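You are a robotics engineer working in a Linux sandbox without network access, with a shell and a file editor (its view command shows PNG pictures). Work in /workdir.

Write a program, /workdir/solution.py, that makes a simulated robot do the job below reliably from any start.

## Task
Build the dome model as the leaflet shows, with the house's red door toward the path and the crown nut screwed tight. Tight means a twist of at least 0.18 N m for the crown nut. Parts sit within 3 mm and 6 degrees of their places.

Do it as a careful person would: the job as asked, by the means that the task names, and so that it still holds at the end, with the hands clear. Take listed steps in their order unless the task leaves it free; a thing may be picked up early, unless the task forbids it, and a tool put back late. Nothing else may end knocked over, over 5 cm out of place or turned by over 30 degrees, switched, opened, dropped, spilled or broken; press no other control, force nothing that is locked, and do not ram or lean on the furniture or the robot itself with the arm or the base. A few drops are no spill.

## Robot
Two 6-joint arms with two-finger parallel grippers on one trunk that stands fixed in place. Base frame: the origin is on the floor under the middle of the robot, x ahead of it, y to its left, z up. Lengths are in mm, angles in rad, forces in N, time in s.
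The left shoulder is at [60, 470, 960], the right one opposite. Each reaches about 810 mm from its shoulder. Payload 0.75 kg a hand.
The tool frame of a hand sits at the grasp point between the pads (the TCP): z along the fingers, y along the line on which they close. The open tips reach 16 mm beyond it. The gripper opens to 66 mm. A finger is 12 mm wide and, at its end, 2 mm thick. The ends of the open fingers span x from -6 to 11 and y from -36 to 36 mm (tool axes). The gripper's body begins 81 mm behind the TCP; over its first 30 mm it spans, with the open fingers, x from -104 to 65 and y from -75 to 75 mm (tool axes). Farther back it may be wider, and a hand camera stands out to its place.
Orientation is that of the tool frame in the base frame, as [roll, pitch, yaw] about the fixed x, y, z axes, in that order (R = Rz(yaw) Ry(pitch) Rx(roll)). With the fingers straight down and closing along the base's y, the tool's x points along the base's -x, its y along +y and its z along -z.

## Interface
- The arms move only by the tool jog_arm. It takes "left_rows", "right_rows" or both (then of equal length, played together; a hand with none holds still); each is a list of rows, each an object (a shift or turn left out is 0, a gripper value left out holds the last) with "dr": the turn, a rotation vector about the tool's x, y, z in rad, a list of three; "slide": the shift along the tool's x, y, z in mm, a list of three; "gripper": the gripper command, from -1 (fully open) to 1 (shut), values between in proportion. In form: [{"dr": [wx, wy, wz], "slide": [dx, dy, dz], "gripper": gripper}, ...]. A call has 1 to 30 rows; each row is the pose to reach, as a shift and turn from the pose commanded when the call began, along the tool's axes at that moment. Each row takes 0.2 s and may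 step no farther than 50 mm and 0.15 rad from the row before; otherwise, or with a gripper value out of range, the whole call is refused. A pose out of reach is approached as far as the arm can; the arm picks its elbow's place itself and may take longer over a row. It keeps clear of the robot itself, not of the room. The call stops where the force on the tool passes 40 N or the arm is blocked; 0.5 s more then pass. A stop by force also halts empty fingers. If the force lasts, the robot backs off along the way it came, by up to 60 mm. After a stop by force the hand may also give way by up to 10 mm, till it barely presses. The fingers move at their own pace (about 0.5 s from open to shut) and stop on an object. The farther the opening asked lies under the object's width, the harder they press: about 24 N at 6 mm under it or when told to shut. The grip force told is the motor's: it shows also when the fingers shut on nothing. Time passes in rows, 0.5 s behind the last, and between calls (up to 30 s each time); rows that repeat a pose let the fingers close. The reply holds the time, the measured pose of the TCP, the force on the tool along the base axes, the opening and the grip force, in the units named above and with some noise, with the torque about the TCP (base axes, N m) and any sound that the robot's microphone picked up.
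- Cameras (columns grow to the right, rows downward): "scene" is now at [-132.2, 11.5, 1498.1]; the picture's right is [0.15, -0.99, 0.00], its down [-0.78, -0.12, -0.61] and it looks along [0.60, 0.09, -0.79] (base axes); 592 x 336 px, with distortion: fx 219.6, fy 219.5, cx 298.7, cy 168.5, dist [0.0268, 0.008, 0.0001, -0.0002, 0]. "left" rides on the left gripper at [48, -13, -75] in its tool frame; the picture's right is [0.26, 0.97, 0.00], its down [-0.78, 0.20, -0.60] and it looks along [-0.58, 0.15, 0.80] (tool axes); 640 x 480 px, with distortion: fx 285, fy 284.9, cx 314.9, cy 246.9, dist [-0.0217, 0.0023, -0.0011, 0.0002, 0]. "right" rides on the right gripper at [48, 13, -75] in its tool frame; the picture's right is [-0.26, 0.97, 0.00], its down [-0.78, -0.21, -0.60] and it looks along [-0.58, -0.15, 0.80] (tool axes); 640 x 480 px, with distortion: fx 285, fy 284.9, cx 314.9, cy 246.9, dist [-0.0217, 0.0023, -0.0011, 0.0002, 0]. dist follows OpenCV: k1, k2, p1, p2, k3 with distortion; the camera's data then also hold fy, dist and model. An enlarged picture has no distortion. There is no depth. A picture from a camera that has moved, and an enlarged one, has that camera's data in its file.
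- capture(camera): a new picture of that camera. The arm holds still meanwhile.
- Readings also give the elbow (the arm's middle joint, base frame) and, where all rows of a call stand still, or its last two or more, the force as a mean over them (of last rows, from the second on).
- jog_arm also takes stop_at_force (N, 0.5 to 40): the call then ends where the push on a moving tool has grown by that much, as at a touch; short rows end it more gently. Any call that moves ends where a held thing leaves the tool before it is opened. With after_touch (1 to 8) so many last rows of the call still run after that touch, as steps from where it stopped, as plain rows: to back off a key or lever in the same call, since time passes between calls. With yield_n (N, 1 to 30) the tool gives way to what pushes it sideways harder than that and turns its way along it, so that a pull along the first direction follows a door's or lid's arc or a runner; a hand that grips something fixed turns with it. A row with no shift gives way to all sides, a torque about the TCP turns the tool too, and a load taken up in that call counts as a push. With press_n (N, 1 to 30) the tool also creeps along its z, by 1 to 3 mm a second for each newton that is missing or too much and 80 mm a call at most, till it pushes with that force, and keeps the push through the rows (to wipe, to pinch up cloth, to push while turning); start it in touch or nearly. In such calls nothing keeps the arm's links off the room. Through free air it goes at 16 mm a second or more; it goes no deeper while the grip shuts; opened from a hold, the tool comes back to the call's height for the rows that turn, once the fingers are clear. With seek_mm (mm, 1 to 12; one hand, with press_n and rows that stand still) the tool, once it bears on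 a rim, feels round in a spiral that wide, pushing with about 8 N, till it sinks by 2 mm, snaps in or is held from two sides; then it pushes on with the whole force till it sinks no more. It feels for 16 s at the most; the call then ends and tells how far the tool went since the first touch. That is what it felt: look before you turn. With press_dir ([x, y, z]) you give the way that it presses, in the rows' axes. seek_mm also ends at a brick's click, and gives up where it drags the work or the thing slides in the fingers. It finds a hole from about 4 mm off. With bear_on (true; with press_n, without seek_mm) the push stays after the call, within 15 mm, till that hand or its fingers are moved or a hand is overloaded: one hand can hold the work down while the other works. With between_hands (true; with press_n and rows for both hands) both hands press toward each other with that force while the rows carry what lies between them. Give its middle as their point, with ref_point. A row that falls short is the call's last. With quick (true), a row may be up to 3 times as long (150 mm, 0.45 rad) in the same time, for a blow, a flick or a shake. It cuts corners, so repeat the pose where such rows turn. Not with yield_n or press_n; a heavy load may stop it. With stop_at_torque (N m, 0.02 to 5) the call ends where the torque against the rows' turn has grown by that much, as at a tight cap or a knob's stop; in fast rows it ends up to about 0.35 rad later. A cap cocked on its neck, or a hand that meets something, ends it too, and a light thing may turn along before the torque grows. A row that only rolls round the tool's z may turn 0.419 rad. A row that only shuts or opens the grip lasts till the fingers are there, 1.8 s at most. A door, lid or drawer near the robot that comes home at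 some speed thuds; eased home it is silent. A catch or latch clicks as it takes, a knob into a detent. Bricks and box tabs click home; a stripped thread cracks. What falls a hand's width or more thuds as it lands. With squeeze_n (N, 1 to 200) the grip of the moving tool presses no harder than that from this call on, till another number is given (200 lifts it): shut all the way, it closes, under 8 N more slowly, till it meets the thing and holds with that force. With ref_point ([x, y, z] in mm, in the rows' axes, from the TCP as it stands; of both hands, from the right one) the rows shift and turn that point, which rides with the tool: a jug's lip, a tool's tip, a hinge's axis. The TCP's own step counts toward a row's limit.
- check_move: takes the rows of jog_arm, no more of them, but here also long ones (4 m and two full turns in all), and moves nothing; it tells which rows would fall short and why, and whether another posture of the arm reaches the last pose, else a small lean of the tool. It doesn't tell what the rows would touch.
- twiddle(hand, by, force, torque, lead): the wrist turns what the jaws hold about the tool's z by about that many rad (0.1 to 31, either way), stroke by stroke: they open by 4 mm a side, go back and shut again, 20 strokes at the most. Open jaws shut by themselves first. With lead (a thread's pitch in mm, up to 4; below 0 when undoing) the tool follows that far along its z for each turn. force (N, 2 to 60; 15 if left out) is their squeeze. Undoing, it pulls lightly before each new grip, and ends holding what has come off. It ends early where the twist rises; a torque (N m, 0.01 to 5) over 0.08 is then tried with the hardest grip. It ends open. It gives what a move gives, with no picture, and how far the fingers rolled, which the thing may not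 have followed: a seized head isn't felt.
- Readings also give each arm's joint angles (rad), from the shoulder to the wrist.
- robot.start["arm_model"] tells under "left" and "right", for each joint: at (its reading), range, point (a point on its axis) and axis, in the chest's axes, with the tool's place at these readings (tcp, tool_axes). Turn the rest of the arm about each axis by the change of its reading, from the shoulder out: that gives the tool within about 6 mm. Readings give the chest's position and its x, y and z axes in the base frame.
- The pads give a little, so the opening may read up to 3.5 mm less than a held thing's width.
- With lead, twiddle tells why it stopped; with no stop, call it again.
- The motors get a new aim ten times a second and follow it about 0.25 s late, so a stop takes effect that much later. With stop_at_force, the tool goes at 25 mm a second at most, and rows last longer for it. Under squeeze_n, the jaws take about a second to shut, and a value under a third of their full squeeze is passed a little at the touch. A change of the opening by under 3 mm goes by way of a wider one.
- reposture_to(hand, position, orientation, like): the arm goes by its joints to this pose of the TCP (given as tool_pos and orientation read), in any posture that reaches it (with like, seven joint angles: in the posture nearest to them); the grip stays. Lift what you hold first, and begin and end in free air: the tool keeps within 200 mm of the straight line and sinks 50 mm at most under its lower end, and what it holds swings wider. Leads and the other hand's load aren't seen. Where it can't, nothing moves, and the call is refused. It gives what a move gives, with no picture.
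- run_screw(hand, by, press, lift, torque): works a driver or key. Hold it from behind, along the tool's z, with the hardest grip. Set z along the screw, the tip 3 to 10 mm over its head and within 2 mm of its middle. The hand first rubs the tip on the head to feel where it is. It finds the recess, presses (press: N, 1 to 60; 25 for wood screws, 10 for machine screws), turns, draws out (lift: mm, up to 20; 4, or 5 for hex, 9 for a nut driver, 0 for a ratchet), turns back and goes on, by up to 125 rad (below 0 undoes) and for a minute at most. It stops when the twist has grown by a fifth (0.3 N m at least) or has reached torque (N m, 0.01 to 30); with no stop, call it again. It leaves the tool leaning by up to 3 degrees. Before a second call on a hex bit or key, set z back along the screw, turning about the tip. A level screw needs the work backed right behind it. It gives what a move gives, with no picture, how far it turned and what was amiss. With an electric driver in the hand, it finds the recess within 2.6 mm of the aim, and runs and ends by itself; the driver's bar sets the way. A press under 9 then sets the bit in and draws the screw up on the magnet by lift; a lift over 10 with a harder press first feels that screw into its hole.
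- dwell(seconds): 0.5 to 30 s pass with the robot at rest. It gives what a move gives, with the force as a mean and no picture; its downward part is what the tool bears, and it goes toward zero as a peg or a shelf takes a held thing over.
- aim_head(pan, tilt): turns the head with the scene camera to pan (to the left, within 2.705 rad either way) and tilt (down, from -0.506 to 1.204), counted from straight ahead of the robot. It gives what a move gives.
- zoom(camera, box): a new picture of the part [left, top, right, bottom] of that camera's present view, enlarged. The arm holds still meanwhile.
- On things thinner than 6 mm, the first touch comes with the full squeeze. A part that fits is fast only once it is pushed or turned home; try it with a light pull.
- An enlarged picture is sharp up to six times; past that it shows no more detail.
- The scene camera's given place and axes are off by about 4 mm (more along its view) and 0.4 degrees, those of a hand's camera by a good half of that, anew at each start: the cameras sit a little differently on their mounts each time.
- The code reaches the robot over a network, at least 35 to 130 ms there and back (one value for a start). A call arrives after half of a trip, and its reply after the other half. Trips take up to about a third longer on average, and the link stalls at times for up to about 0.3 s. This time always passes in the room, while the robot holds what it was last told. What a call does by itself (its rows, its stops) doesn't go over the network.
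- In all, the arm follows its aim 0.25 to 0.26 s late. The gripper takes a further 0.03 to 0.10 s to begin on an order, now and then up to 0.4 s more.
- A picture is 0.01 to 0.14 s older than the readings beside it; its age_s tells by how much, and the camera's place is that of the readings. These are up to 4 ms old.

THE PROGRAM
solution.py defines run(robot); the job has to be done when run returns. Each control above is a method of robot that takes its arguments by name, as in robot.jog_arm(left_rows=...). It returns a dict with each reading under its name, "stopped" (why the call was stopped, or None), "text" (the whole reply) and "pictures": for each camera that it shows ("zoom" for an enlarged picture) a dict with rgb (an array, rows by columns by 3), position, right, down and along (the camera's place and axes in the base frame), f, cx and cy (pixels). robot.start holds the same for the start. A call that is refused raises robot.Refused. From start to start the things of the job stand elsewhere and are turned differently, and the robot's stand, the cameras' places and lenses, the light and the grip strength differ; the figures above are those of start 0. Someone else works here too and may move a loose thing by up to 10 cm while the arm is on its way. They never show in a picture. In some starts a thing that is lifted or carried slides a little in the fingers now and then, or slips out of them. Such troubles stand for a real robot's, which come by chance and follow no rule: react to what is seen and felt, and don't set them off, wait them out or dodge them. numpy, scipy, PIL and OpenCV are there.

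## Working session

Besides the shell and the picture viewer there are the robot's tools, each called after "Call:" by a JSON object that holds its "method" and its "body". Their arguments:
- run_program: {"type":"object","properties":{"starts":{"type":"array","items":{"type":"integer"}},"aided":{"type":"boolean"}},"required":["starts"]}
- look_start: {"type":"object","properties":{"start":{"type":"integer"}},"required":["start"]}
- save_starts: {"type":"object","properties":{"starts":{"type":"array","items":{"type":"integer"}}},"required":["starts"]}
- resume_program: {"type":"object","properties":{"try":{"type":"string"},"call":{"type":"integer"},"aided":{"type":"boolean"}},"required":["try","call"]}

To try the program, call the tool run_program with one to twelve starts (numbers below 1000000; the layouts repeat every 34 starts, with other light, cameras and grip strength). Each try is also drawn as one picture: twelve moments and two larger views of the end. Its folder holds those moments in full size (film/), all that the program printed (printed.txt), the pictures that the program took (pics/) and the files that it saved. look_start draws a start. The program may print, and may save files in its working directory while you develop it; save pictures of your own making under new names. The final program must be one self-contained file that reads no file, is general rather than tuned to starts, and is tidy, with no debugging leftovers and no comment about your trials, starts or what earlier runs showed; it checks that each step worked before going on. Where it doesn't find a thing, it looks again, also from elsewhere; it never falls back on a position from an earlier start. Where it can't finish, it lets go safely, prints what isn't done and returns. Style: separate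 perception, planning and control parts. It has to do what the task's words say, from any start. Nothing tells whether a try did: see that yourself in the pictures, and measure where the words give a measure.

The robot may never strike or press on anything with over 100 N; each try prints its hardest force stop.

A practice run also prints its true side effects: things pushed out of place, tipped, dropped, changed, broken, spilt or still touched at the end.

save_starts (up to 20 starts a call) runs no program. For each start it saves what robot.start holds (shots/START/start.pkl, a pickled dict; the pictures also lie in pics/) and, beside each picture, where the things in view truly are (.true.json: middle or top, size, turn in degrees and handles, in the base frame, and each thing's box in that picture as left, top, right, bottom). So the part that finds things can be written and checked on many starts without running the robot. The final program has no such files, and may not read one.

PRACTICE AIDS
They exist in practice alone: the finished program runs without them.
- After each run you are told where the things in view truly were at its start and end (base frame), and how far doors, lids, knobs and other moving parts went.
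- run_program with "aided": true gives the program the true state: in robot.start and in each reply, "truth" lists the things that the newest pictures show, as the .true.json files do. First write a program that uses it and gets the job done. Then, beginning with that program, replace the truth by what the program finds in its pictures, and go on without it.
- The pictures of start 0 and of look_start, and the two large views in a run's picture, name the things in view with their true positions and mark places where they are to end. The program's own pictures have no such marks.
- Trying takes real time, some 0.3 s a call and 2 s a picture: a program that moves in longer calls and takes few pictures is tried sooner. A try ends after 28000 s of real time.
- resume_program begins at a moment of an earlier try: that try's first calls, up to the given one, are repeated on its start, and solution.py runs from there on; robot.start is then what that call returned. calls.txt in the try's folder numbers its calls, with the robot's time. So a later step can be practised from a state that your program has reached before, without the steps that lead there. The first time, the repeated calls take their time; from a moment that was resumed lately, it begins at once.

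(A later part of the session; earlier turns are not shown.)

```bash
cd /workdir; cat src/j_motion.py src/k_skills.py
```

```text
# =============================================================================
# Control: moving a hand and taking pictures
# =============================================================================

class Setback(Exception):
    """A step did not work out."""


class Link:
    """The robot's calls; each reply brings the belief up to date."""

    def __init__(self, robot, belief, reply):
        self.robot, self.belief, self.reply = robot, belief, reply

    def call(self, name, **arguments):
        try:
            reply = getattr(self.robot, name)(**arguments)
        except self.robot.Refused as refusal:
            raise Setback(f"{name} was refused: {refusal}") from refusal
        if "left_width" in reply:
            self.reply = reply
            self.belief.take_readings(reply)
        return reply


def between(A, B, share):
    """A pose on the straight way from A to B."""
    return A @ from_twist(to_twist(inv(A) @ B) * share)


def finger_command(width):
    return float(np.clip(1 - 2 * width / OPEN, -1, 1))


class Hand:
    """Moves one arm. Its joints sag under their load and trail their command by some play, so the
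    command leads the wanted pose by both, and by a trim that is learnt from the readings."""

    GIVE = np.array([0, 2.7, 2.4, 10, 10, 0]) * 1e-3
    PLAY = np.array([2.3, 4.0, 8.0, 3.5, 3.3, 2.5]) * 1e-3
    PLAY_PER_LOAD = np.array([0, 1.4, 0, 0, 0, 0]) * 1e-3
    STIFFNESS = np.array([43, 265, 227, 78, 37, 10.4])
    RUN_UP = np.array([5, 14, 14, 8, 8, 8]) * 1e-3

    def __init__(self, link, side):
        self.link, self.side, self.arm = link, side, link.belief.arms[side]
        self.aim, self.lost = tool_pose(side, self.arm.read), True
        self.trim, self.trend = np.zeros(6), np.zeros(6)

    @property
    def load(self):
        """The thing in the fingers, if any."""
        return next(iter(self.link.belief.held(self.arm)), None)

    def lead(self, read):
        load = arm_load(self.side, read)
        return (self.PLAY + self.PLAY_PER_LOAD * np.abs(load)) * self.trend - self.GIVE * load

    def regain_aim(self):
        """Sets the command afresh to where the tool is; it must be in free air."""
        self.trim, self.trend = np.zeros(6), np.zeros(6)
        aim = tool_pose(self.side, self.arm.read + self.lead(self.arm.read))
        self.link.call("reposture_to", hand=self.side, position=aim[:3, 3].tolist(),
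                       orientation=Rotation.from_matrix(aim[:3, :3]).as_euler("xyz").tolist())
        self.aim, self.lost = aim, False

    def send(self, aims, gripper=None, **options):
        """Takes the command through some poses, in as few calls as it can; gives the last reply."""
        steps = [self.aim]
        for aim in aims:
            start, change = steps[-1], to_twist(inv(steps[-1]) @ aim)
            count = int(max(norm(change[:3]) / 47, norm(change[3:]) / 0.125)) + 1
            steps += [between(start, aim, (k + 1) / count) for k in range(count)]
        steps = steps[1:]
        while True:
            twists = [to_twist(inv(self.aim) @ step) for step in steps[:30]]
            twists = list(itertools.takewhile(lambda twist: norm(twist[3:]) < 1.9, twists))
            rows = [{"slide": twist[:3].tolist(), "dr": twist[3:].tolist()} for twist in twists]
            if gripper is not None:
                rows[0]["gripper"] = gripper
            reply = self.link.call("jog_arm", **{self.side + "_rows": rows}, **options)
            self.aim, steps = steps[len(rows) - 1], steps[len(rows):]
            if reply["stopped"] or "out of reach" in reply:
                self.aim, self.lost = tool_pose(self.side, self.arm.read), True
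                return reply
            if not steps:
                return reply

    def play(self, joints, learn=True, torques=None, **options):
        """Moves the joints through a list of true angles, one row for each, with more torques on them if given."""
        reads = [self.arm.reading_for(q) for q in joints]
        pushes = np.zeros((len(reads), 6)) if torques is None else torques / self.STIFFNESS
        aims, last = [], self.arm.read
        for read, push in zip(reads, pushes):
            moving = np.abs(read - last) > 1.5e-3
            self.trend = np.where(moving, np.sign(read - last), self.trend)
            last = np.where(moving, read, last)
            aims.append(tool_pose(self.side, read + self.lead(read) + self.trim + push))
        reply = self.send(aims, **options)
        if reply["stopped"] or "out of reach" in reply:
            raise Setback(f"the {self.side} arm stopped: {reply['stopped'] or 'out of reach'}")
        if learn:
            self.trim = np.clip(self.trim + 0.55 * (reads[-1] - self.arm.read), -0.04, 0.04)

    def follow(self, tools, **options):
        """Moves the tool through a list of true poses."""
        joints = solve_joints(self.side, np.array(tools))
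        if joint_room(joints).min() < -0.12:
            raise Setback(f"the {self.side} arm does not reach there")
        self.play(joints, **options)

    def travel(self, path, **options):
        """Follows a path in joint space, easing in and out."""
        path = np.array(path)
        along = np.concatenate([[0], np.cumsum(np.linalg.norm(np.diff(path, axis=0) * PathFinder.SCALE, axis=1) + 1e-6)])
        stops = [0.0]
        while stops[-1] < along[-1]:
            stops.append(stops[-1] + min(48, 12 + 0.55 * min(stops[-1], along[-1] - stops[-1] - 12)))
        joints = np.array([np.interp(stops[1:], along, column) for column in path.T]).T
        self.play(joints, **options)

    def glide(self, T, stride=12.0, **options):
        """Moves the tool in a straight line to a true pose, slowing down at the end."""
        start = self.arm.pose
        change = to_twist(inv(start) @ T)
        length, left = max(norm(change[:3]), 200 * norm(change[3:])), [0.0]
        while left[-1] + min(stride, 3 + left[-1]) < length - 2:
            left.append(left[-1] + min(stride, 3 + left[-1]))
        self.follow([between(start, T, 1 - distance / (length + 1e-6)) for distance in left[::-1]], **options)

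    def run_up(self, start, T):
        """Goes back to a start and comes from there, so that each joint ends on a known side of its play."""
        first, last = solve_joints(self.side, np.array([start, T]))
        way = np.where(np.abs(last - first) > 2e-3, np.sign(last - first), np.where(self.trend < 0, -1, 1))
        first = last - way * np.maximum(np.abs(last - first), self.RUN_UP)
        self.play([first + (last - first) * share for share in (0.5, 0, 0, 0.35, 0.65, 0.85, 1)])

    def rock(self, T, point, down, sideways, turns=2):
        """With the tool at T, presses a point of what it holds down and round about, by so many newtons."""
        q = solve_joints(self.side, T)
        axes, pivots, _ = arm_frames(self.side, q)
        levers = np.cross(axes, point - pivots) / 1000
        forces = [sideways * heading(a) - down * UP for a in np.arange(8 * turns) * np.pi / 4]
        forces = np.array([-0.5 * down * UP] + forces + [-down * UP, -0.3 * down * UP])
        self.play([q] * len(forces), learn=False, torques=forces @ levers.T)

    def set_fingers(self, width):
        self.send([self.aim], gripper=finger_command(width))
        return self.arm.width


class Eyes:
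    """Takes enlarged pictures and fits the belief to them."""

    def __init__(self, link, lenses):
        self.link, self.belief, self.lenses = link, link.belief, lenses

    def take(self, name, point=None, radius=None):
        """A picture of a ball round a point, as far as the camera sees it; the whole view if none is given."""
        lens = self.lenses[name]
        half, middle = lens.size / 2, lens.size / 2
        if point is not None:
            seen = apply(inv(self.belief.cameras[name].pose), point)
            if seen[2] > NEAR:
                half = half * np.clip(lens.f * radius * norm(seen) / seen[2] ** 2 / half[1], 1 / 6, 1)
                middle = np.clip(lens.project(seen), half, lens.size - half)
        box = np.concatenate([middle - half, middle + half]).round().astype(int).tolist()
        return Picture(self.link.call("zoom", camera=name, box=box)["pictures"]["zoom"])

    def look(self, name, things, point=None, radius=None):
        return Fit(self.belief, name, self.take(name, point, radius)).run(things)
# =============================================================================
# Control: picking up, handing over and setting in
# =============================================================================

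def note(*words):
    pass


class Place:
    """Where a part goes: its pose in another thing, and how far above this it meets the rim."""

    def __init__(self, name, shape, parent, local, entry):
        self.name, self.shape, self.parent, self.local, self.entry = name, shape, parent, local, entry

    @property
    def pose(self):
        return self.parent.pose @ self.local

    @property
    def aim(self):
        """The pose in which the part is brought in."""
        return self.pose

    def offset(self, thing):
        """The pose of a thing against this place, but for the thing's symmetry."""
        T = inv(self.pose) @ thing.pose
        period = 2 * np.pi / (thing.shape.symmetry or 3600)
        return T @ pose(R=rot_z(wrap(yaw_of(T), period) - yaw_of(T)))

    def misfit(self, thing):
        """How far a thing's middle is from its place, and by how many degrees it is turned."""
        T, centre = self.offset(thing), thing.shape.centre
        return norm(apply(T, centre) - centre), norm(rotvec(T)) / DEG

    def stray(self, offset):
        """How far to the side the part's leading edge is, at an offset from its aim."""
        return norm(offset[:2, 3]) + EDGE_RADIUS.get(self.shape, 0) * abs(yaw_of(offset))


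EDGE_RADIUS = {HOUSE: 17, ROOF: 14, MAST: 6}


class RibPlace(Place):
    """A rib's foot goes into a socket of the base, its top into a slot of the mast."""

    MOUTH = rib_point(RIB_INNER, np.arccos(24 / RIB_INNER))

    def __init__(self, name, base, mast, turn):
        super().__init__(name, RIB, base, pose(RIB_RADIUS * heading(turn) + TURF * UP, rot_z(turn)), 14.0)
        self.mast = mast

    @property
    def aim(self):
        """Turned toward the slot as it stands, and leaning back so that the foot goes in first."""
        slots = [24 * heading(turn) + 133 * UP for turn in RIB_TURNS]
        slots = apply(inv(self.pose) @ self.mast.pose, slots)
        x, y, _ = slots[np.argmax(slots[:, 0])]
        return self.pose @ pose(R=rot_z(np.clip(y / x, -2.5 * DEG, 2.5 * DEG)) @ rot_y(1.5 * DEG))

    def stray(self, offset):
        return max(norm(offset[:2, 3]), 0.8 * abs(apply(offset, self.MOUTH)[1]))


class Skills:
    """What the two hands can do."""

    def __init__(self, link, eyes):
        self.link, self.eyes, self.belief = link, eyes, link.belief
        self.hands = {side: Hand(link, side) for side in SIDES}

    # -- getting about ---------------------------------------------------------

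    def path(self, hand, goal, width):
        load = hand.load
        cloud = None if load is None else apply(load.local, thinned(load.shape.cloud, 9.0))
        space = Space(self.belief, hand.side, [self.belief.arms[OTHER[hand.side]].joints])
        return PathFinder(space, hand.arm.joints, goal, width, cloud).find()

    def move(self, hand, goal, width=None):
        """Takes an arm through free air to some joint angles; its fingers may open or close on the way."""
        if hand.lost:
            hand.regain_aim()
        path = self.path(hand, goal, max(width or 0, hand.arm.width))
        if path is None and self.hands[OTHER[hand.side]].load is None and self.rest(OTHER[hand.side]):
            path = self.path(hand, goal, max(width or 0, hand.arm.width))
        if path is None:
            raise Setback(f"no way for the {hand.side} arm")
        hand.travel(path, **({} if width is None else {"gripper": finger_command(width)}))
        self.check_hold(hand)

    def rest(self, side):
        """Takes an arm to its rest posture; tells whether it had to move."""
        hand, goal = self.hands[side], rest_joints(side)
        if np.abs(hand.arm.joints - goal).max() < 0.1:
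            return False
        if hand.lost:
            hand.regain_aim()
        path = self.path(hand, goal, hand.arm.width)
        if path is None:
            raise Setback(f"no way to rest the {side} arm")
        hand.travel(path)
        return True

    def make_room(self, side, tools):
        """Rests the other arm if it is near any of these tool poses."""
        other = self.belief.arms[OTHER[side]]
        mine = np.concatenate([arm_cloud(side, solve_joints(side, T), OPEN) for T in tools])
        if cKDTree(mine).query(arm_cloud(other.side, other.joints, OPEN))[0].min() < 70:
            self.rest(other.side)

    def home_in(self, hand, goal, start, miss, tries=5):
        """Brings the tool to a pose; while miss(error of the pose) is over one, it takes a new run-up."""
        hand.glide(goal)
        for _ in range(tries):
            note("   home_in", to_twist(inv(hand.arm.pose) @ goal) * (1, 1, 1, 57, 57, 57), miss(inv(hand.arm.pose) @ goal))
            if miss(inv(hand.arm.pose) @ goal) <= 1:
                break
            hand.run_up(start, goal)
        return miss(inv(hand.arm.pose) @ goal)

    # -- holding ---------------------------------------------------------------

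    def check_hold(self, hand):
        thing = hand.load
        if thing is not None and hand.arm.width < 2:
            self.belief.attach(thing, self.belief.table)
            thing.lost = True
            raise Setback(f"the {thing.shape.name} slipped out of the fingers")

    def slacken(self, thing, shift, turn):
        """Allows for a thing having moved in the fingers, most easily round the line between them."""
        sigmas = spread((shift, 0.5 * shift, shift), (0.5 * turn, turn, 0.5 * turn))
        self.belief.loosen(thing, sigmas, inv(thing.local) @ pose(PAD))

    def see_load(self, hand, shift=1.0, turn=2.0, more=()):
        """Measures how a thing lies in the fingers."""
        thing = hand.load
        for scale in (1, 4):
            self.slacken(thing, shift * scale, turn * scale)
            if self.eyes.look(hand.side, [thing, *more]).saw(thing):
                return True
        return False

    def close_on(self, hand, thing, hold):
        """From the doorstep of a grasp: looks, closes in and shuts the fingers."""
        def goal():
            return thing.pose @ hold.tool

        def miss(error):
            x, y, z = apply(error, PAD) - PAD
            return max(abs(y) / 1.5, abs(x) / 2.5, abs(z) / 2.0)

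        hand.glide(backed(goal(), 40), 20)
        hand.glide(backed(goal(), 22))
        self.belief.loosen(thing, spread(0.7, 0.7))
        if not self.eyes.look(hand.side, [thing], apply(goal(), PAD), 75).saw(thing):
            hand.glide(doorstep(goal()), 20)
            raise Setback(f"lost sight of the {thing.shape.name}")
        self.home_in(hand, goal(), backed(goal(), 20), miss, 3)
        width = hand.set_fingers(0)
        note("   grip", width, hold.width, self.link.reply[hand.side + "_grip_force"])
        return width

    def pick_up(self, thing, hold):
        hand, belief = self.hands[hold.side], self.belief
        T = thing.pose @ hold.tool
        self.make_room(hand.side, [T, doorstep(T), lifted(T, 80)])
        self.move(hand, solve_joints(hand.side, doorstep(T)), opening(hold.width))
        belief.loosen(thing, spread((2, 2, 0.2), (0.2, 0.2, 2)))
        if not self.eyes.look(hand.side, belief.things).saw(thing, 14):
            raise Setback(f"the {thing.shape.name} is not where it was")
        self.close_on(hand, thing, hold)
        belief.attach(thing, hand.arm)
        self.check_hold(hand)
        before = thing.local
        hand.glide(lifted(hand.arm.pose, LIFT), 7)
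        self.check_hold(hand)
        self.see_load(hand, 1.5, 3)
        note("   in hand", to_twist(inv(before) @ thing.local) * (1, 1, 1, 57, 57, 57))

    def let_go(self, hand, width):
        """Opens the fingers and draws them back."""
        hand.set_fingers(loosened(width))
        hand.glide(backed(hand.arm.pose, BACK), learn=False)

    def hand_over(self, giver, hold, meeting):
        thing, taker, belief = giver.load, self.hands[hold.side], self.belief
        self.make_room(giver.side, [meeting @ inv(thing.local)])
        self.move(giver, solve_joints(giver.side, meeting @ inv(thing.local)))
        self.see_load(giver, 0.5, 1)
        self.move(taker, solve_joints(taker.side, backed(thing.pose @ hold.tool, BACK)), opening(hold.width))
        if not self.eyes.look(taker.side, belief.things).saw(thing, 14):
            raise Setback(f"the {taker.side} hand does not see the {thing.shape.name}")
        self.close_on(taker, thing, hold)
        belief.attach(thing, taker.arm)
        before = thing.local
        self.let_go(giver, giver.arm.width)
        self.check_hold(taker)
        self.see_load(taker, 1.5, 3)
        note("   in hand", to_twist(inv(before) @ thing.local) * (1, 1, 1, 57, 57, 57))

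    # -- setting in ------------------------------------------------------------

    def post_watcher(self, hand, place, goal):
        """Puts the free hand where its camera sees the mouth of a place from another side than the working one."""
        belief, side, thing = self.belief, OTHER[hand.side], hand.load
        T = goal @ inv(thing.local)
        postures = solve_joints(hand.side, np.array([T, lifted(T, place.entry + 30), backed(T, BACK)]))
        targets = apply(goal, [(0, 0, place.entry + 3), (0, 0, place.entry + 14)])
        own = unit((T @ belief.cameras[hand.side].local)[:3, 3] - targets[0])
        space = Space(belief, side, postures)
        sight = Space(belief, side, postures[:1], skip=[thing, place.parent])
        for q in itertools.islice(viewpoints(belief, space, sight, targets, lambda u: 1.5 * (u @ own) ** 2), 4):
            path = self.path(self.hands[side], q, OPEN)
            if path is not None:
                self.move(self.hands[side], q, OPEN)
                return side
        self.rest(side)
        return "scene"

    def surroundings(self, thing, place):
        """A thing with those that tell where its place is."""
        mast = [place.mast] if isinstance(place, RibPlace) else []
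        return list(dict.fromkeys([thing, place.parent, self.belief.base, *mast]))

    def measure(self, hand, watcher, place):
        """Measures the held thing against its place with two cameras; tells whether one saw both."""
        thing, seen = hand.load, False
        things = self.surroundings(thing, place)
        for name, radius in ((hand.side, None), (watcher, max(0.8 * thing.shape.radius, 42))):
            middle = None if radius is None else (apply(place.pose, UP * place.entry) + thing.middle) / 2
            fit = self.eyes.look(name, things, middle, radius)
            seen |= fit.saw(thing) and any(fit.saw(other) for other in things[1:])
        return seen

    def jolted(self):
        """Allows for the loose base having been pushed."""
        self.belief.loosen(self.belief.base, spread((1, 1, 0), (0, 0, 0.5)))

    def set_down(self, hand, T):
        """Stands the held thing on the table or the turf."""
        thing, base = hand.load, self.belief.base
        local = inv(base.pose) @ T

        def tool(height):
            return lifted(base.pose @ local, height) @ inv(thing.local)

        self.make_room(hand.side, [tool(0), tool(90)])
        self.move(hand, solve_joints(hand.side, tool(LIFT)))
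        self.see_load(hand, 0.5, 1, [base])
        hand.glide(tool(14))
        hand.glide(tool(4))
        hand.glide(tool(-1.0), 3, learn=False)
        note("   set down", to_twist(inv(base.pose @ local) @ thing.pose) * (1, 1, 1, 57, 57, 57))
        self.belief.attach(thing, self.belief.table)
        self.let_go(hand, hand.arm.width)
        self.belief.loosen(thing, spread(1.5, 2), pose(thing.shape.centre))
        self.eyes.look(hand.side, [thing, base])


class Insertion:
    """Sets the thing in a hand into its place."""

    def __init__(self, skills, hand, place, goal):
        self.skills, self.belief, self.hand, self.place, self.thing = skills, skills.belief, hand, place, hand.load
        self.turn = pose(R=rot_z(yaw_of(inv(place.pose) @ goal)))
        self.watcher = "scene"

    def tool(self, height):
        """The tool's pose with the thing so high above its seat."""
        return lifted(self.place.aim @ self.turn, height) @ inv(self.thing.local)

    @property
    def offset(self):
        return inv(self.place.aim @ self.turn) @ self.thing.pose

    @property
    def height(self):
        return self.thing.pose[2, 3] - self.place.pose[2, 3]

    def show(self, tag):
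        note("   " + tag, to_twist(self.offset) * (1, 1, 1, 57, 57, 57), "stray %.1f" % self.place.stray(self.offset),
             self.skills.link.reply[self.hand.side + "_contact_force"])

    def measure(self, shift, turn):
        self.skills.slacken(self.thing, shift, turn)
        return self.skills.measure(self.hand, self.watcher, self.place)

    def line_up(self):
        """Brings the thing to just above the rim."""
        low = self.place.entry + 4.0
        self.hand.glide(self.tool(low))
        for attempt in range(5):
            self.show("hover")
            if self.place.stray(self.offset) < 0.9 + 0.1 * attempt and lean_of(self.offset) < 1.5 * DEG:
                break
            self.hand.run_up(self.tool(low + 20), self.tool(low))

    def lower(self, height, stride):
        count = int(abs(self.height - height) / stride) + 1
        self.hand.follow([self.tool(h) for h in np.linspace(self.height, height, count + 1)[1:]], learn=False)

    def rock(self, down, sideways):
        self.hand.rock(self.tool(self.height - 2), self.thing.pose[:3, 3], down, sideways)
        self.skills.jolted()

    def enter(self):
        """Lowers the thing past the rim; tells whether it went in."""
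        inside = self.place.entry - 3.2
        self.lower(max(self.place.entry - 6, -1), 3)
        self.show("entered")
        if self.height > inside:
            self.rock(3.0, 1.8)
            self.show("rocked")
        return self.height <= inside

    def seat(self):
        """Lowers the thing to its seat; tells whether it got there."""
        for attempt in range(4):
            self.lower(-2.0, 4)
            self.show("lowered")
            if self.height > 1.2:
                self.rock(4.0, 1.5)
                self.show("rocked")
            self.measure(0.7, 2)
            self.show("seen")
            if self.height < 1.5:
                return True
            if self.height > self.place.entry - 2:
                break
        return False

    def run(self):
        skills, hand, place, thing = self.skills, self.hand, self.place, self.thing
        skills.make_room(hand.side, [self.tool(0), self.tool(90)])
        skills.move(hand, solve_joints(hand.side, self.tool(place.entry + 34)))
        skills.see_load(hand, 0.5, 1, [self.belief.base])
        self.watcher = skills.post_watcher(hand, place, place.aim @ self.turn)
        skills.eyes.look(self.watcher, self.belief.things)
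        for attempt in range(4):
            hand.glide(self.tool(place.entry + 20), learn=not attempt)
            self.measure(*((0.7, 2) if attempt else (0.3, 0.5)))
            self.line_up()
            if self.enter() and self.seat():
                break
        self.belief.attach(thing, place.parent)
        skills.let_go(hand, hand.arm.width)
        self.belief.loosen(thing, spread(1.0, 1.5), pose(thing.shape.centre))
        skills.jolted()
        for name in (hand.side, self.watcher):
            skills.eyes.look(name, skills.surroundings(thing, place), thing.middle, thing.shape.radius + 35)
        note("   placed", to_twist(place.offset(thing)) * (1, 1, 1, 57, 57, 57), place.misfit(thing))
```

```bash
cd /workdir; cat dev/harness.py ex/e3.py dev/lib2.py dev/lib.py dev/mont.py
```

```text
# ---- dev harness (not part of the final program)
import pickle as _pickle, glob as _glob, json as _json, os as _os, time as _time
np.set_printoptions(precision=2, suppress=True, linewidth=220)
NAMES={'plywood rib':RIB,'model tree':TREE,'dome mast':MAST,'model house':HOUSE,'house roof':ROOF,'pink hoop':HOOP,'crown nut':NUT}
class Logged:
    def __init__(s,robot,first=0): s.r=robot; s.start=robot.start; s.Refused=robot.Refused; s.n=first; s.log=[]; s.f=open('calls.pkl','wb')
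    def __getattr__(s,name):
        def f(**a):
            t=_time.time(); r=getattr(s.r,name)(**a); s.n+=1
            _pickle.dump((s.n,name,a,{k:v for k,v in r.items() if k!='pictures'},_time.time()-t),s.f); s.f.flush()
            return r
        return f
def _globals_by_id():
    d={}
    for k,v in list(globals().items()):
        if isinstance(v,Shape): d[id(v)]=('g',k); d[id(v.mesh)]=('m',k)
        elif isinstance(v,type) and v.__module__==Shape.__module__: d[id(v)]=('g',k)
    return d
def checkpoint(robot,state,tag):
    ids=_globals_by_id()
    class P(_pickle.Pickler):
        def persistent_id(s,o): return ('r',) if o is robot else ids.get(id(o))
    with open(f'ck_{robot.n}.pkl','wb') as f: P(f).dump(state)
    print(f'== checkpoint {robot.n} {tag}',flush=True)
def load_checkpoint(robot,path):
    class U(_pickle.Unpickler):
        def persistent_load(s,p): return robot if p[0]=='r' else globals()[p[1]] if p[0]=='g' else globals()[p[1]].mesh
    robot.n=int(path.split('ck_')[-1][:-4]); return U(open(path,'rb')).load()
def truth_world(start,fresh=None):
    for s in range(20):
        st=_pickle.load(open(f'/workdir/shots/{s}/start.pkl','rb'))
        if np.allclose(st['left_tool_pos']+st['right_tool_pos'],list(start['left_tool_pos'])+list(start['right_tool_pos']),atol=1.5): break
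    tr=_json.load(open(f'/workdir/shots/{s}/pics/000_scene.true.json')); tr=tr if isinstance(tr,list) else tr.get('things',tr)
    B=Belief(fresh or start,Picture(start["pictures"]["scene"])); B.put(B.table,None,pose((0,0,740)),spread((0,0,.5),0))
    bx,by=[t for t in tr if 'turf' in t['name']][0]['centre'][:2]; flat=spread((2,2,.1),(.1,.1,1.5))
    B.base=B.add(B.table,pose((bx,by,0)),flat,BASE)
    rack=B.add(B.table,pose((bx+25,by+307.5,0)),flat,RACK)
    for k in range(6): B.add(rack,pose((0,(k-2.5)*37,9),rot_z(np.pi)),spread((1,1,.3),1),RIB)
    for t in tr:
        sh=NAMES.get(t['name'])
        if sh and sh is not RIB: B.add(B.table,pose((*t['centre'][:2],t['foot_top_z'][0]-740),rot_z((t['yaw']+30*(sh is MAST))*DEG)),flat,sh)
    return B
def overlay(pic,cam,items,gamma=0.8):
    dr=Drawing(pic,cam,items); im=(255*(pic.rgb[:,:,::-1]/255.)**gamma).astype(np.uint8).copy()
    for m,T in items:
        e=Edges(dr,m,inv(cam)@T,spacing=5,most=5000)
        for p in e.pixel: cv2.circle(im,tuple(np.round(p*16).astype(int)),9,(255,255,0),-1,cv2.LINE_AA,4)
    return im
def tw(T): return to_twist(T)*np.r_[1,1,1,[1/DEG]*3]
_look=Eyes.look
def _dev_look(s,name,things,point=None,radius=None):
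    before={t:t.pose for t in things if isinstance(t,Thing)}; c0=s.belief.cameras[name].pose
    f=_look(s,name,things,point,radius); n=s.link.robot.n
    print(f'   [{n}] look {name}:',' '.join(f'{getattr(getattr(t,"shape",0),"name","finger")}:{q:.2f}/{f.counts[t]}' for t,q in f.quality.items()),'cam',tw(inv(c0)@s.belief.cameras[name].pose),flush=True)
    _pickle.dump((n,name,f.camera_pose,[(t.shape.name,t.pose,f.quality.get(t)) for t in s.belief.things],{k:(a.joints,a.width) for k,a in s.belief.arms.items()}),open('looks.pkl','ab'))
    cv2.imwrite(f'ov_{n:04d}.jpg',overlay(f.picture,f.camera_pose,s.belief.items(name)),[1,88])
    return f
Eyes.look=_dev_look

def note(*w): print(*w,flush=True)
def places(B,done):
    b=B.base
    yield Place('house',HOUSE,b,pose((*FRAME_AT,TURF),rot_z(-np.pi/2)),5.5)
    yield Place('roof',ROOF,done['house'],pose((0,0,25.5)),6.5)
    for k,a in enumerate(TREE_AT[::-1]): yield Place(f'tree{k}',TREE,b,pose((*a,TURF)),12.5)
    yield Place('mast',MAST,b,pose((0,0,TURF)),24)
    for a in (330,30,270,90,210,150): yield RibPlace(f'rib{a}',b,done['mast'],a*DEG)
    yield Place('hoop',HOOP,b,pose((0,0,102)),12)
def do_part(S,place,done):
    B=S.belief; print('=====',place.name,flush=True)
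    c=[t for t in B.things if t.shape is place.shape and t not in done.values()]; th=min(c,key=lambda t:t.pose[1,3]); hold=None
    for k in range(8):
        t0=_time.time(); R=Router(B,th,place.pose)
        step=R.pick() if hold is None else R.onward(Hold(hold.side,inv(th.local),hold.width))
        print('step',step.kind,'%.2f'%step.cost,*((step.hold.side,apply(step.hold.tool,PAD),step.hold.width) if step.hold else ()),'%.1fs'%(_time.time()-t0),flush=True)
        if step.kind=='pick': S.pick_up(th,step.hold)
        elif step.kind=='hand over': S.hand_over(S.hands[hold.side],step.hold,step.at)
        elif step.kind=='set down': S.set_down(S.hands[hold.side],step.at)
        else: Insertion(S,S.hands[hold.side],place,step.at).run(); break
        hold=step.hold
    done[place.name]=th
def begin(robot):
    start=robot.start; reply=robot.dwell(seconds=1.5)
    fresh=dict(reply,pictures=dict(start['pictures'],**{s:robot.capture(camera=s)['pictures'][s] for s in SIDES}))
    B=truth_world(start,fresh); L=Link(robot,B,fresh); E=Eyes(L,{k:Picture(v) for k,v in fresh['pictures'].items()}); S=Skills(L,E)
    print([B.mounts[s][:3,3] for s in SIDES])
    for s in SIDES: Fit(B,s,E.lenses[s]).run([Finger(B.arms[s],k) for k in(1,-1)])
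    for s in SIDES: S.rest(s)
    E.look('scene',B.things,B.base.pose[:3,3],400)
    return S,{}
CK=None; UPTO='hoop'
def run(robot):
    robot=Logged(robot)
    if CK: S,done=load_checkpoint(robot,CK); S.belief.take_readings(robot.start)
    else: S,done=begin(robot)
    for place in places(S.belief,done):
        if place.name in done: continue
        do_part(S,place,done); checkpoint(robot,(S,done),place.name)
        if place.name==UPTO: break
import sys, json, glob, pickle, os, time
for f in sorted(glob.glob('/workdir/src/*.py')): exec(compile(open(f).read(),f,'exec'))
np.set_printoptions(precision=3, suppress=True, linewidth=190)
def load_data(path):
    d=json.load(open(path[:-4]+'.json')); d['rgb']=cv2.imread(path)[:,:,::-1]; return d
def overlay(pic,cam,items,scale=1,gamma=1,robot=True):
    dr=Drawing(pic,cam,items); im=cv2.resize((255*(pic.rgb[:,:,::-1]/255.)**gamma).astype(np.uint8),None,fx=scale,fy=scale,interpolation=cv2.INTER_CUBIC)
    for m,T in items:
        e=Edges(dr,m,inv(cam)@T,spacing=4,most=5000)
        for p in e.pixel: cv2.circle(im,tuple(np.round(((p+0.5)*scale-0.5)*16).astype(int)),9,(255,255,0),-1,cv2.LINE_AA,4)
    if robot:
        mk=(dr.material[dr.face]>=MATERIALS.index('robot')).astype(np.uint8); mk=cv2.resize(mk,None,fx=scale,fy=scale,interpolation=cv2.INTER_NEAREST)
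        im[cv2.morphologyEx(mk,cv2.MORPH_GRADIENT,np.ones((2,2)))>0]=(0,0,255)
    return im
def tile(ims,cols):
    h=max(i.shape[0] for i in ims); w=max(i.shape[1] for i in ims); rows=(len(ims)+cols-1)//cols
    M=np.zeros((rows*h,cols*w,3),np.uint8)
    for k,i in enumerate(ims): M[k//cols*h:k//cols*h+i.shape[0],k%cols*w:k%cols*w+i.shape[1]]=i
    return M
def calls_of(run):
    out=[]
    with open(f'/workdir/runs/{run}/calls.pkl','rb') as f:
        try:
            while 1: out.append(pickle.load(f))
        except EOFError: pass
    return out
def pics_of(run):
    """call number -> picture path"""
    cs=[c for c in calls_of(run) if c[1] in('zoom','capture')]
    fs=[f for f in sorted(glob.glob(f'/workdir/runs/{run}/pics/*.png'),key=lambda f:int(os.path.basename(f).split('_')[0])) if not os.path.basename(f).startswith('000_')]
    return {c[0]:f for c,f in zip(cs,fs[-len(cs):])}
class _Dummy: pass
def load_ck(path):
    g=globals()
    class U(pickle.Unpickler):
        def persistent_load(s,p): return None if p[0]=='r' else g.get(p[1],_Dummy) if p[0]=='g' else g[p[1]].mesh
    return U(open(path,'rb')).load()
import sys, json, glob, pickle, os
for f in ('a_math','b_mesh','e_view'): exec(open(f'/workdir/src/{f}.py').read())
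np.set_printoptions(precision=3, suppress=True, linewidth=170)
def load_pic(path):
    d=json.load(open(path[:-4]+'.json')); d['rgb']=cv2.imread(path)[:,:,::-1]; p=Picture(d); p.path=path; p.cam=p.told.copy(); return p
def overlay(pic,cam,items,scale=2,crop=None,dots=True):
    dr=Drawing(pic,cam,items); im=cv2.resize(pic.rgb[:,:,::-1].copy(),None,fx=scale,fy=scale,interpolation=cv2.INTER_CUBIC)
    for m,T in items:
        e=Edges(dr,m,inv(cam)@T,spacing=3,most=5000)
        for p in e.pixel: cv2.circle(im,tuple(np.round(((p+0.5)*scale-0.5)*16).astype(int)),10,(255,255,0),-1,cv2.LINE_AA,4)
    if crop is not None: im=im[crop[1]*scale:crop[3]*scale,crop[0]*scale:crop[2]*scale]
    return im
def coarse(pic,cam,items,reach=60,step=3):
    dr=Drawing(pic,cam,items); g=np.arange(-reach,reach+1,step); S=np.stack(np.meshgrid(g,g),-1).reshape(-1,2); tot=0; px=[]
    for m,T in items:
        e=Edges(dr,m,inv(cam)@T,most=250)
        if len(e)==0: continue
        P=e.pixel[:,None]+S[None]; n=e.normal[:,None]*(step*0.6+1)
        tot=tot+e.strength(pic.colours(P-n),pic.colours(P+n)).sum(0); px.append(e.pixel)
    s=S[np.argmax(tot)]; c=np.concatenate(px).mean(0)
    return cam@pose(R=turn_between(unit(pic.rays(c+s)),unit(pic.rays(c))))
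def bundle(pics,make,par,free,rounds=3,reach=10,camsig=(5,0.03),verbose=True,fixcam=False,sig=None,extra=None,share=None):
    """make(par)->list of (mesh,T); fits free params and camera poses. share: pic index -> index whose pose it shares"""
    par=dict(par); par0=dict(par); nf=len(free); share=share or {}
    for rd in range(rounds):
        def items_of(p):
            it=make(p); return it
        items=items_of(par); W0=[apply(T,m.points) for m,T in items]
        dW=[]
        for k in free:
            p=dict(par); p[k]+=1e-3; dW.append([(apply(T,m.points)-w)/1e-3 for (m,T),w in zip(items_of(p),W0)])
        obs=[]
        for v,pic in enumerate(pics):
            pic.cam=pics[share.get(v,v)].cam
            dr=Drawing(pic,pic.cam,items+(extra(pic) if extra else []))
            for o,(m,T) in enumerate(items):
                rel=inv(pic.cam)@T; e=Edges(dr,m,rel,spacing=4,most=1500)
                if len(e)==0: continue
                off,J=e.jacobian(rel); pw=J[:,:3]@T[:3,:3].T
                Jp=np.stack([((d[o][e.ends[:,0]]*(1-e.share)+d[o][e.ends[:,1]]*e.share)*pw).sum(1) for d in dW],1) if nf else np.zeros((len(e),0))
                pc=apply(rel,e.points); pl=pw@pic.cam[:3,:3]
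                obs.append((share.get(v,v),Jp,-np.c_[pl,np.cross(pc,pl)],*e.search(reach)))
        N=nf+6*len(pics); x=np.zeros(N)
        pri=np.r_[[1/(sig or {}).get(k,5.0)**2 for k in free],np.tile(np.repeat(1/np.array(camsig)**2,3),len(pics))]
        if fixcam: pri[nf:]=1e12
        x0=np.r_[[par0[k]-par[k] for k in free],np.zeros(6*len(pics))]
        for s in np.r_[np.geomspace(reach*0.6,0.8,8),0.8,0.8]:
            H=np.diag(pri); b=pri*(x0-x); rs=[];ws=[]
            for v,Jp,Jc,pl,st in obs:
                idx=np.r_[np.arange(nf),nf+6*v+np.arange(6)]; J=np.c_[Jp,Jc]
                r,w=settle(J@x[idx],pl,st,s); rs.append(r); ws.append(w); w=w/max(s,1)**2
                H[np.ix_(idx,idx)]+=J.T@(J*w[:,None]); b[idx]+=J.T@(w*r)
            x+=np.linalg.solve(H,b)
        for i,k in enumerate(free): par[k]+=x[i]
        for v,pic in enumerate(pics):
            if v not in share: pic.cam=pic.cam@from_twist(x[nf+6*v:nf+6*v+6])
        for v in share: pics[v].cam=pics[share[v]].cam
        r=np.concatenate(rs);w=np.concatenate(ws)
        if verbose: print('round',rd,'n',len(r),'w',w.mean().round(3),'rms',np.sqrt((w*r*r).sum()/w.sum()).round(3))
        reach=max(4,reach*2//3)
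    C=np.linalg.inv(H)
    if verbose: print(', '.join(f'{k}={par[k]:.2f}({np.sqrt(C[i,i]):.2f})' for i,k in enumerate(free)))
    return par
def tile(ims,cols):
    h=max(i.shape[0] for i in ims); w=max(i.shape[1] for i in ims); rows=(len(ims)+cols-1)//cols
    M=np.zeros((rows*h,cols*w,3),np.uint8)
    for k,i in enumerate(ims): M[k//cols*h:k//cols*h+i.shape[0],k%cols*w:k%cols*w+i.shape[1]]=i
    return M
#!/usr/bin/env python3
"""mont.py out cols scale files..."""
import sys, cv2, numpy as np, os
out,cols,scale=sys.argv[1],int(sys.argv[2]),float(sys.argv[3])
ims=[]
for f in sys.argv[4:]:
    im=cv2.imread(f); im=cv2.resize(im,None,fx=scale,fy=scale,interpolation=cv2.INTER_AREA if scale<1 else cv2.INTER_CUBIC)
    cv2.putText(im,os.path.basename(f)[:-4],(3,12),0,0.45,(0,255,255),1); ims.append(im)
h=max(i.shape[0] for i in ims); w=max(i.shape[1] for i in ims)
rows=(len(ims)+cols-1)//cols
M=np.zeros((rows*h,cols*w,3),np.uint8)
for k,i in enumerate(ims): M[k//cols*h:k//cols*h+i.shape[0],k%cols*w:k%cols*w+i.shape[1]]=i
cv2.imwrite(out,M)
```

```bash
cd /workdir; ls runs/019_start8 | head -20; cut -c1-220 runs/019_start8/printed.txt | tail -60
```

```text
calls.pkl
calls.txt
ck_116.pkl
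ck_152.pkl
ck_36.pkl
ck_63.pkl
ck_90.pkl
film
film.png
looks.pkl
ov_0008.jpg
ov_0010.jpg
ov_0013.jpg
ov_0017.jpg
ov_0020.jpg
ov_0023.jpg
ov_0025.jpg
ov_0026.jpg
ov_0031.jpg
ov_0032.jpg
   hover [ 0.7  -0.16 17.5   0.17 -0.12  0.06] stray 0.7 [1.0, -1.8, 2.7]
   entered [-0.19  0.36 11.61  0.16  0.    0.3 ] stray 0.4 [-0.2, -0.7, 13.2]
   rocked [-0.02 -2.42  2.8  -0.29  0.11 -0.03] stray 2.4 [3.5, -3.1, 0.2]
   lowered [-0.26 -0.89  0.94 -0.11 -0.05  0.1 ] stray 0.9 [-7.0, 6.2, 7.5]
   [111] look left: base:0.58/266 tree:0.59/36 cam [-0.16  0.41  0.36 -0.05 -0.02  0.02]
   [112] look right: base:0.67/231 tree:0.51/68 cam [ 0.62  0.02  0.02 -0.01 -0.01 -0.02]
   seen [-0.1   0.24  0.94 -0.59 -0.22 -1.75] stray 0.3 [-7.0, 6.2, 7.5]
   [115] look left: base:0.57/259 tree:0.59/43 cam [-0.5   0.33  0.46 -0.03  0.04  0.03]
   [116] look right: base:0.72/243 tree:0.53/86 cam [ 0.75  0.22 -0.19 -0.01 -0.01  0.  ]
   placed [-0.16  0.09  0.67  0.05 -0.07  0.02] (0.6983652850096259, 0.09526034702974046)
== checkpoint 116 tree1
===== mast
step pick 0.27 left [ 0.  0. 55.] 13.8 3.6s
   [119] look left: rack:0.51/266 base:0.43/151 mast:0.51/129 rib:0.43/30 rib:0.48/17 rib:0.54/15 house:0.20/15 rib:0.44/14 cam [ 0.62 -0.55 -0.16  0.35 -0.07  0.09]
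   [122] look left: mast:0.50/170 cam [ 0.07  0.34  0.77 -0.01 -0.02 -0.02]
   home_in [ 0.25 -0.72  0.26  0.07  0.34  0.06] 0.4824917733723582
   grip 12.6 13.8 30.9
   [126] look left: mast:0.43/102 cam [-0.35  0.6   0.59 -0.   -0.   -0.01]
   in hand [ 0.35 -0.9   0.34 -0.5  -0.54 -0.31]
step set in -0.27 1.7s
   [130] look left: base:0.73/205 mast:0.37/113 cam [-0.07  0.2   0.38 -0.13 -0.05  0.01]
   [132] look right: base:0.60/281 rack:0.34/123 mast:0.16/97 tree:0.63/35 roof:0.59/34 rib:0.09/26 tree:0.64/21 cam [ 0.62  0.42  0.34 -0.14  0.03 -0.  ]
   [134] look left: base:0.71/243 mast:0.37/114 cam [-0.15  0.49  0.22 -0.    0.04  0.  ]
   [135] look right: base:0.69/238 mast:0.23/166 cam [ 0.37  0.23  0.11  0.03 -0.   -0.02]
   hover [-2.2  -1.36 27.97 -0.24  0.13 -0.04] stray 2.6 [0.2, -0.9, 4.9]
   hover [-0.75 -1.68 27.12  0.05  0.02  0.17] stray 1.9 [0.5, -0.7, 2.2]
   hover [ 0.28 -0.88 26.72 -0.06 -0.    0.1 ] stray 0.9 [0.2, -0.8, 2.6]
   entered [ 0.75  1.19 25.85  0.48  0.78 -0.77] stray 1.5 [-3.9, 3.3, 12.0]
   rocked [ 1.44 -0.29 18.91 -0.79 -0.17 -0.43] stray 1.5 [-0.8, 2.1, -0.8]
   lowered [ 0.79  0.66  4.23  0.16  0.32 -0.31] stray 1.1 [-5.3, 5.0, 11.9]
   rocked [ 0.8   0.51  4.15 -0.    0.03 -0.42] stray 1.0 [-2.6, 2.6, 10.1]
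   [143] look left: base:0.68/288 mast:0.36/92 cam [-0.31  0.22  0.04  0.    0.   -0.04]
   [144] look right: base:0.68/246 mast:0.21/165 cam [ 0.61  0.06 -0.2   0.01  0.02 -0.02]
   seen [ 2.42 -2.9   2.19 -2.99 -1.12 -0.34] stray 3.8 [-2.6, 2.6, 10.1]
   lowered [ 1.33 -0.41  1.59 -0.11  0.27 -0.01] stray 1.4 [-5.7, 2.5, 9.0]
   rocked [ 0.52  0.63  1.58 -0.02  0.48 -0.68] stray 0.9 [-5.5, 5.3, 12.3]
   [147] look left: base:0.67/277 mast:0.41/96 cam [-0.23  0.37  0.05 -0.03 -0.   -0.  ]
   [148] look right: base:0.69/243 mast:0.18/168 cam [ 0.72  0.04 -0.14  0.    0.01 -0.01]
   seen [-0.06  0.09  0.49 -1.32  0.5   0.02] stray 0.1 [-5.5, 5.3, 12.3]
   [151] look left: base:0.69/287 mast:0.62/120 cam [-0.08  0.31  0.1  -0.   -0.02 -0.02]
   [152] look right: base:0.64/248 mast:0.22/164 cam [ 0.7   0.2   0.05 -0.01  0.01 -0.01]
   placed [-0.02  0.08  0.71 -0.07  0.25 -0.29] (0.7894210155847348, 0.38664511065120444)
== checkpoint 152 mast
===== rib330
step pick 2.20 left [-33.12   0.    95.47] 6.0 1.3s
   [155] look left: base:0.50/251 rack:0.56/206 mast:0.50/50 rib:0.65/55 rib:0.58/49 rib:0.24/49 rib:0.44/49 rib:0.64/35 tree:0.71/28 tree:0.63/26 rib:0.57/18 house:0.32/10 cam [ 0.38  0.04  0.75 -0.03  0.01 -0.02]
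Traceback (most recent call last):
  File "solution.py", line 2268, in run
    do_part(S,place,done); checkpoint(robot,(S,done),place.name)
    ~~~~~~~^^^^^^^^^^^^^^
  File "solution.py", line 2246, in do_part
    if step.kind=='pick': S.pick_up(th,step.hold)
                          ~~~~~~~~~^^^^^^^^^^^^^^
  File "solution.py", line 1985, in pick_up
    raise Setback(f"the {thing.shape.name} is not where it was")
<run_path>.Setback: the rib is not where it was
```

```bash
cd /workdir; cut -c1-200 runs/019_start3/printed.txt | head -70
```

```text
[array([ 46.64, -13.22, -75.49]), array([ 47.51,  12.14, -75.5 ])]
   [8] look scene: base:0.57/287 rack:0.57/252 hoop:0.70/115 mast:0.62/57 rib:0.52/35 rib:0.54/33 rib:0.46/32 rib:0.64/27 rib:0.57/27 rib:0.56/27 roof:0.73/25 house:0.78/24 nut:0.75/17 tree:0.72/13 ca
===== house
step pick 0.86 right [ 0.  0. 24.] 46.0 0.6s
   [10] look right: hoop:0.78/84 house:0.68/75 nut:0.74/42 cam [-1.   -3.3   1.12  0.13 -0.94 -1.76]
   [13] look right: house:0.69/130 cam [ 1.47 -0.69 -0.91 -0.07 -0.05 -0.09]
   home_in [ 0.8   0.13  0.67 -0.28  0.26  0.27] 0.3359732504988456
   grip 45.1 46.0 31.1
   [17] look right: house:0.75/83 cam [ 0.74 -0.21 -0.28 -0.01  0.    0.01]
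   in hand [ 0.16  0.21 -0.33  0.06 -0.26 -0.29]
step set in 0.36 0.2s
   [21] look right: base:0.68/271 house:0.73/83 cam [ 1.55 -5.77 -1.93  0.47  0.68  0.28]
   [24] look left: base:0.56/285 hoop:0.72/165 house:0.68/48 cam [-6.96  1.41  2.02  0.84  5.28 -5.85]
   [26] look right: base:0.70/277 house:0.73/82 cam [ 0.36 -0.5  -0.22 -0.02  0.01 -0.03]
   [27] look left: base:0.41/242 house:0.65/155 cam [ 1.66 -2.38 -0.17 -0.07  0.1  -0.02]
   hover [ 1.16  0.16 10.95  0.06 -0.11 -0.09] stray 1.2 [0.8, 1.2, 2.2]
   hover [ 0.49  1.64  9.04  0.2   0.28 -0.16] stray 1.8 [1.5, 2.4, 1.8]
   hover [ 1.32  0.23  8.92 -0.25 -0.19  0.  ] stray 1.3 [-0.4, -0.9, 1.0]
   hover [ 0.36  0.19  9.22 -0.18  0.11 -0.03] stray 0.4 [-1.0, -0.3, 2.0]
   entered [-1.91  0.41  4.24  0.49  0.22  0.31] stray 2.0 [-5.3, -7.5, 4.9]
   rocked [-0.59 -0.46 -0.57 -0.37 -0.36 -0.32] stray 0.8 [-4.1, -5.0, 4.0]
   lowered [-0.8  -0.1  -0.51 -0.01 -0.34  0.11] stray 0.8 [4.8, 9.1, -1.9]
   [35] look right: base:0.70/279 house:0.70/79 cam [ 0.63 -0.7  -0.69 -0.01 -0.02 -0.01]
   [36] look left: base:0.31/237 house:0.70/95 cam [ 1.9  -1.28 -0.17 -0.03  0.01  0.02]
   seen [-0.45  0.39  0.08  0.24 -0.06 -0.09] stray 0.6 [4.8, 9.1, -1.9]
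   [39] look right: base:0.66/238 house:0.68/141 cam [ 0.8  -1.07 -0.39 -0.    0.05  0.04]
   [40] look left: base:0.57/255 house:0.70/75 cam [ 1.86 -1.3  -0.57  0.02 -0.05 -0.02]
   placed [-0.22  0.09  0.08 -0.46 -0.38  0.  ] (0.39708297863033126, 0.6005597578008158)
== checkpoint 40 house
===== roof
step pick 0.70 right [ 0.  0. 16.] 50.0 0.3s
   [43] look right: hoop:0.72/131 base:0.64/80 roof:0.79/71 nut:0.51/46 cam [-0.04 -0.12 -0.75  0.03 -0.56  0.1 ]
   [46] look right: roof:0.82/106 cam [ 0.08 -0.48 -0.19 -0.   -0.01  0.  ]
   home_in [ 0.46 -0.78 -0.99 -0.25 -0.33 -0.06] 0.4990466680188321
   grip 49.0 50.0 31.1
   [50] look right: roof:0.81/90 cam [ 0.18 -0.32 -0.05 -0.   -0.01  0.  ]
   in hand [ 0.64  0.33 -0.53  0.19  0.08 -0.21]
step set in 0.21 0.2s
   [55] look right: base:0.69/270 roof:0.71/85 cam [ 0.86 -0.52  0.91  0.07 -0.02 -0.03]
   [58] look left: base:0.60/283 hoop:0.73/176 roof:0.68/32 house:0.67/19 nut:0.50/11 cam [ 2.16 -0.78 -1.12  0.12 -0.05 -0.15]
   [60] look right: base:0.68/271 roof:0.72/87 cam [ 0.52 -0.47 -0.16 -0.03  0.01 -0.02]
   [61] look left: base:0.47/280 roof:0.67/140 house:0.61/63 cam [ 1.63 -1.6  -0.19 -0.01  0.04 -0.04]
   hover [ 0.88 -1.1   8.87 -0.21 -0.07  0.03] stray 1.4 [-1.5, 0.3, 2.7]
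   hover [ 0.26  1.96 11.32  0.01 -0.16 -0.27] stray 2.0 [-0.3, -0.4, 1.6]
   hover [0.3  0.1  9.48 0.02 0.13 0.15] stray 0.3 [0.5, -0.3, 2.7]
   entered [-1.6   1.89  4.82  0.33  0.37 -0.22] stray 2.5 [0.7, 2.4, 6.7]
   rocked [ 0.48  1.99  9.24 -0.09  0.38 -0.22] stray 2.1 [-5.1, -5.9, -1.1]
   [68] look right: base:0.69/274 roof:0.72/85 cam [ 0.5  -0.65 -0.45  0.02  0.03 -0.  ]
   [69] look left: base:0.40/283 roof:0.66/146 house:0.53/59 cam [ 1.7  -1.64 -0.16 -0.07  0.05 -0.05]
   hover [-1.07  1.87 12.16  0.13  0.09 -0.33] stray 2.2 [1.4, 1.4, 1.9]
   hover [ 0.66 -1.07 10.77  0.02 -0.12  0.03] stray 1.3 [1.2, 2.1, 2.4]
   hover [ 3.   -0.96  7.13 -0.09 -0.12  0.04] stray 3.2 [-6.3, -9.1, 1.0]
   hover [ 0.5  -0.56  9.55 -0.1  -0.16 -0.  ] stray 0.7 [-2.8, -4.4, 1.8]
   entered [-0.28 -1.22 -0.9  -0.27 -0.26  0.06] stray 1.3 [-5.5, -8.7, 2.5]
   lowered [-1.23  0.16 -1.01 -0.09  0.08  0.16] stray 1.3 [-2.6, -3.3, 2.7]
   [76] look right: base:0.69/293 roof:0.72/85 cam [ 0.41 -0.45 -0.51 -0.01 -0.03 -0.02]
   [77] look left: base:0.42/244 roof:0.70/143 house:0.64/27 cam [ 1.88 -1.76 -0.14 -0.01  0.03  0.01]
   seen [-0.71  0.59 -0.45 -0.13  0.12  0.27] stray 1.0 [-2.6, -3.3, 2.7]
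   [80] look right: base:0.69/269 roof:0.54/137 cam [ 0.87 -0.61  0.07 -0.01  0.03  0.03]
   [81] look left: base:0.60/255 roof:0.71/116 house:0.63/18 cam [ 1.94 -1.33 -0.45  0.02 -0.03  0.05]
   placed [-0.54  0.49 -0.31 -0.19  0.07  0.04] (0.8142560897136267, 0.20819752520710205)
== checkpoint 81 roof
===== tree0
step pick 2.65 left [ 0. -0. 41.] 26.0 1.3s
   [84] look left: rack:0.59/276 base:0.51/248 rib:0.67/77 rib:0.63/59 tree:0.67/56 rib:0.72/40 rib:0.28/37 tree:0.69/33 roof:0.70/28 rib:0.45/26 cam [-1.56  4.56  4.59 -0.68  0.4  -0.57]
   [87] look left: tree:0.71/60 cam [ 0.75 -0.34  0.85  0.08  0.01  0.01]
   home_in [ 0.22 -0.14 -1.05 -0.17  0.   -0.03] 0.525835474479682
   grip 24.8 26.0 31.0
   [91] look left: tree:0.61/63 cam [ 0.6  -0.43  0.49  0.01  0.    0.  ]
   in hand [-0.43 -0.26  0.84  0.19  0.02 -0.72]
```

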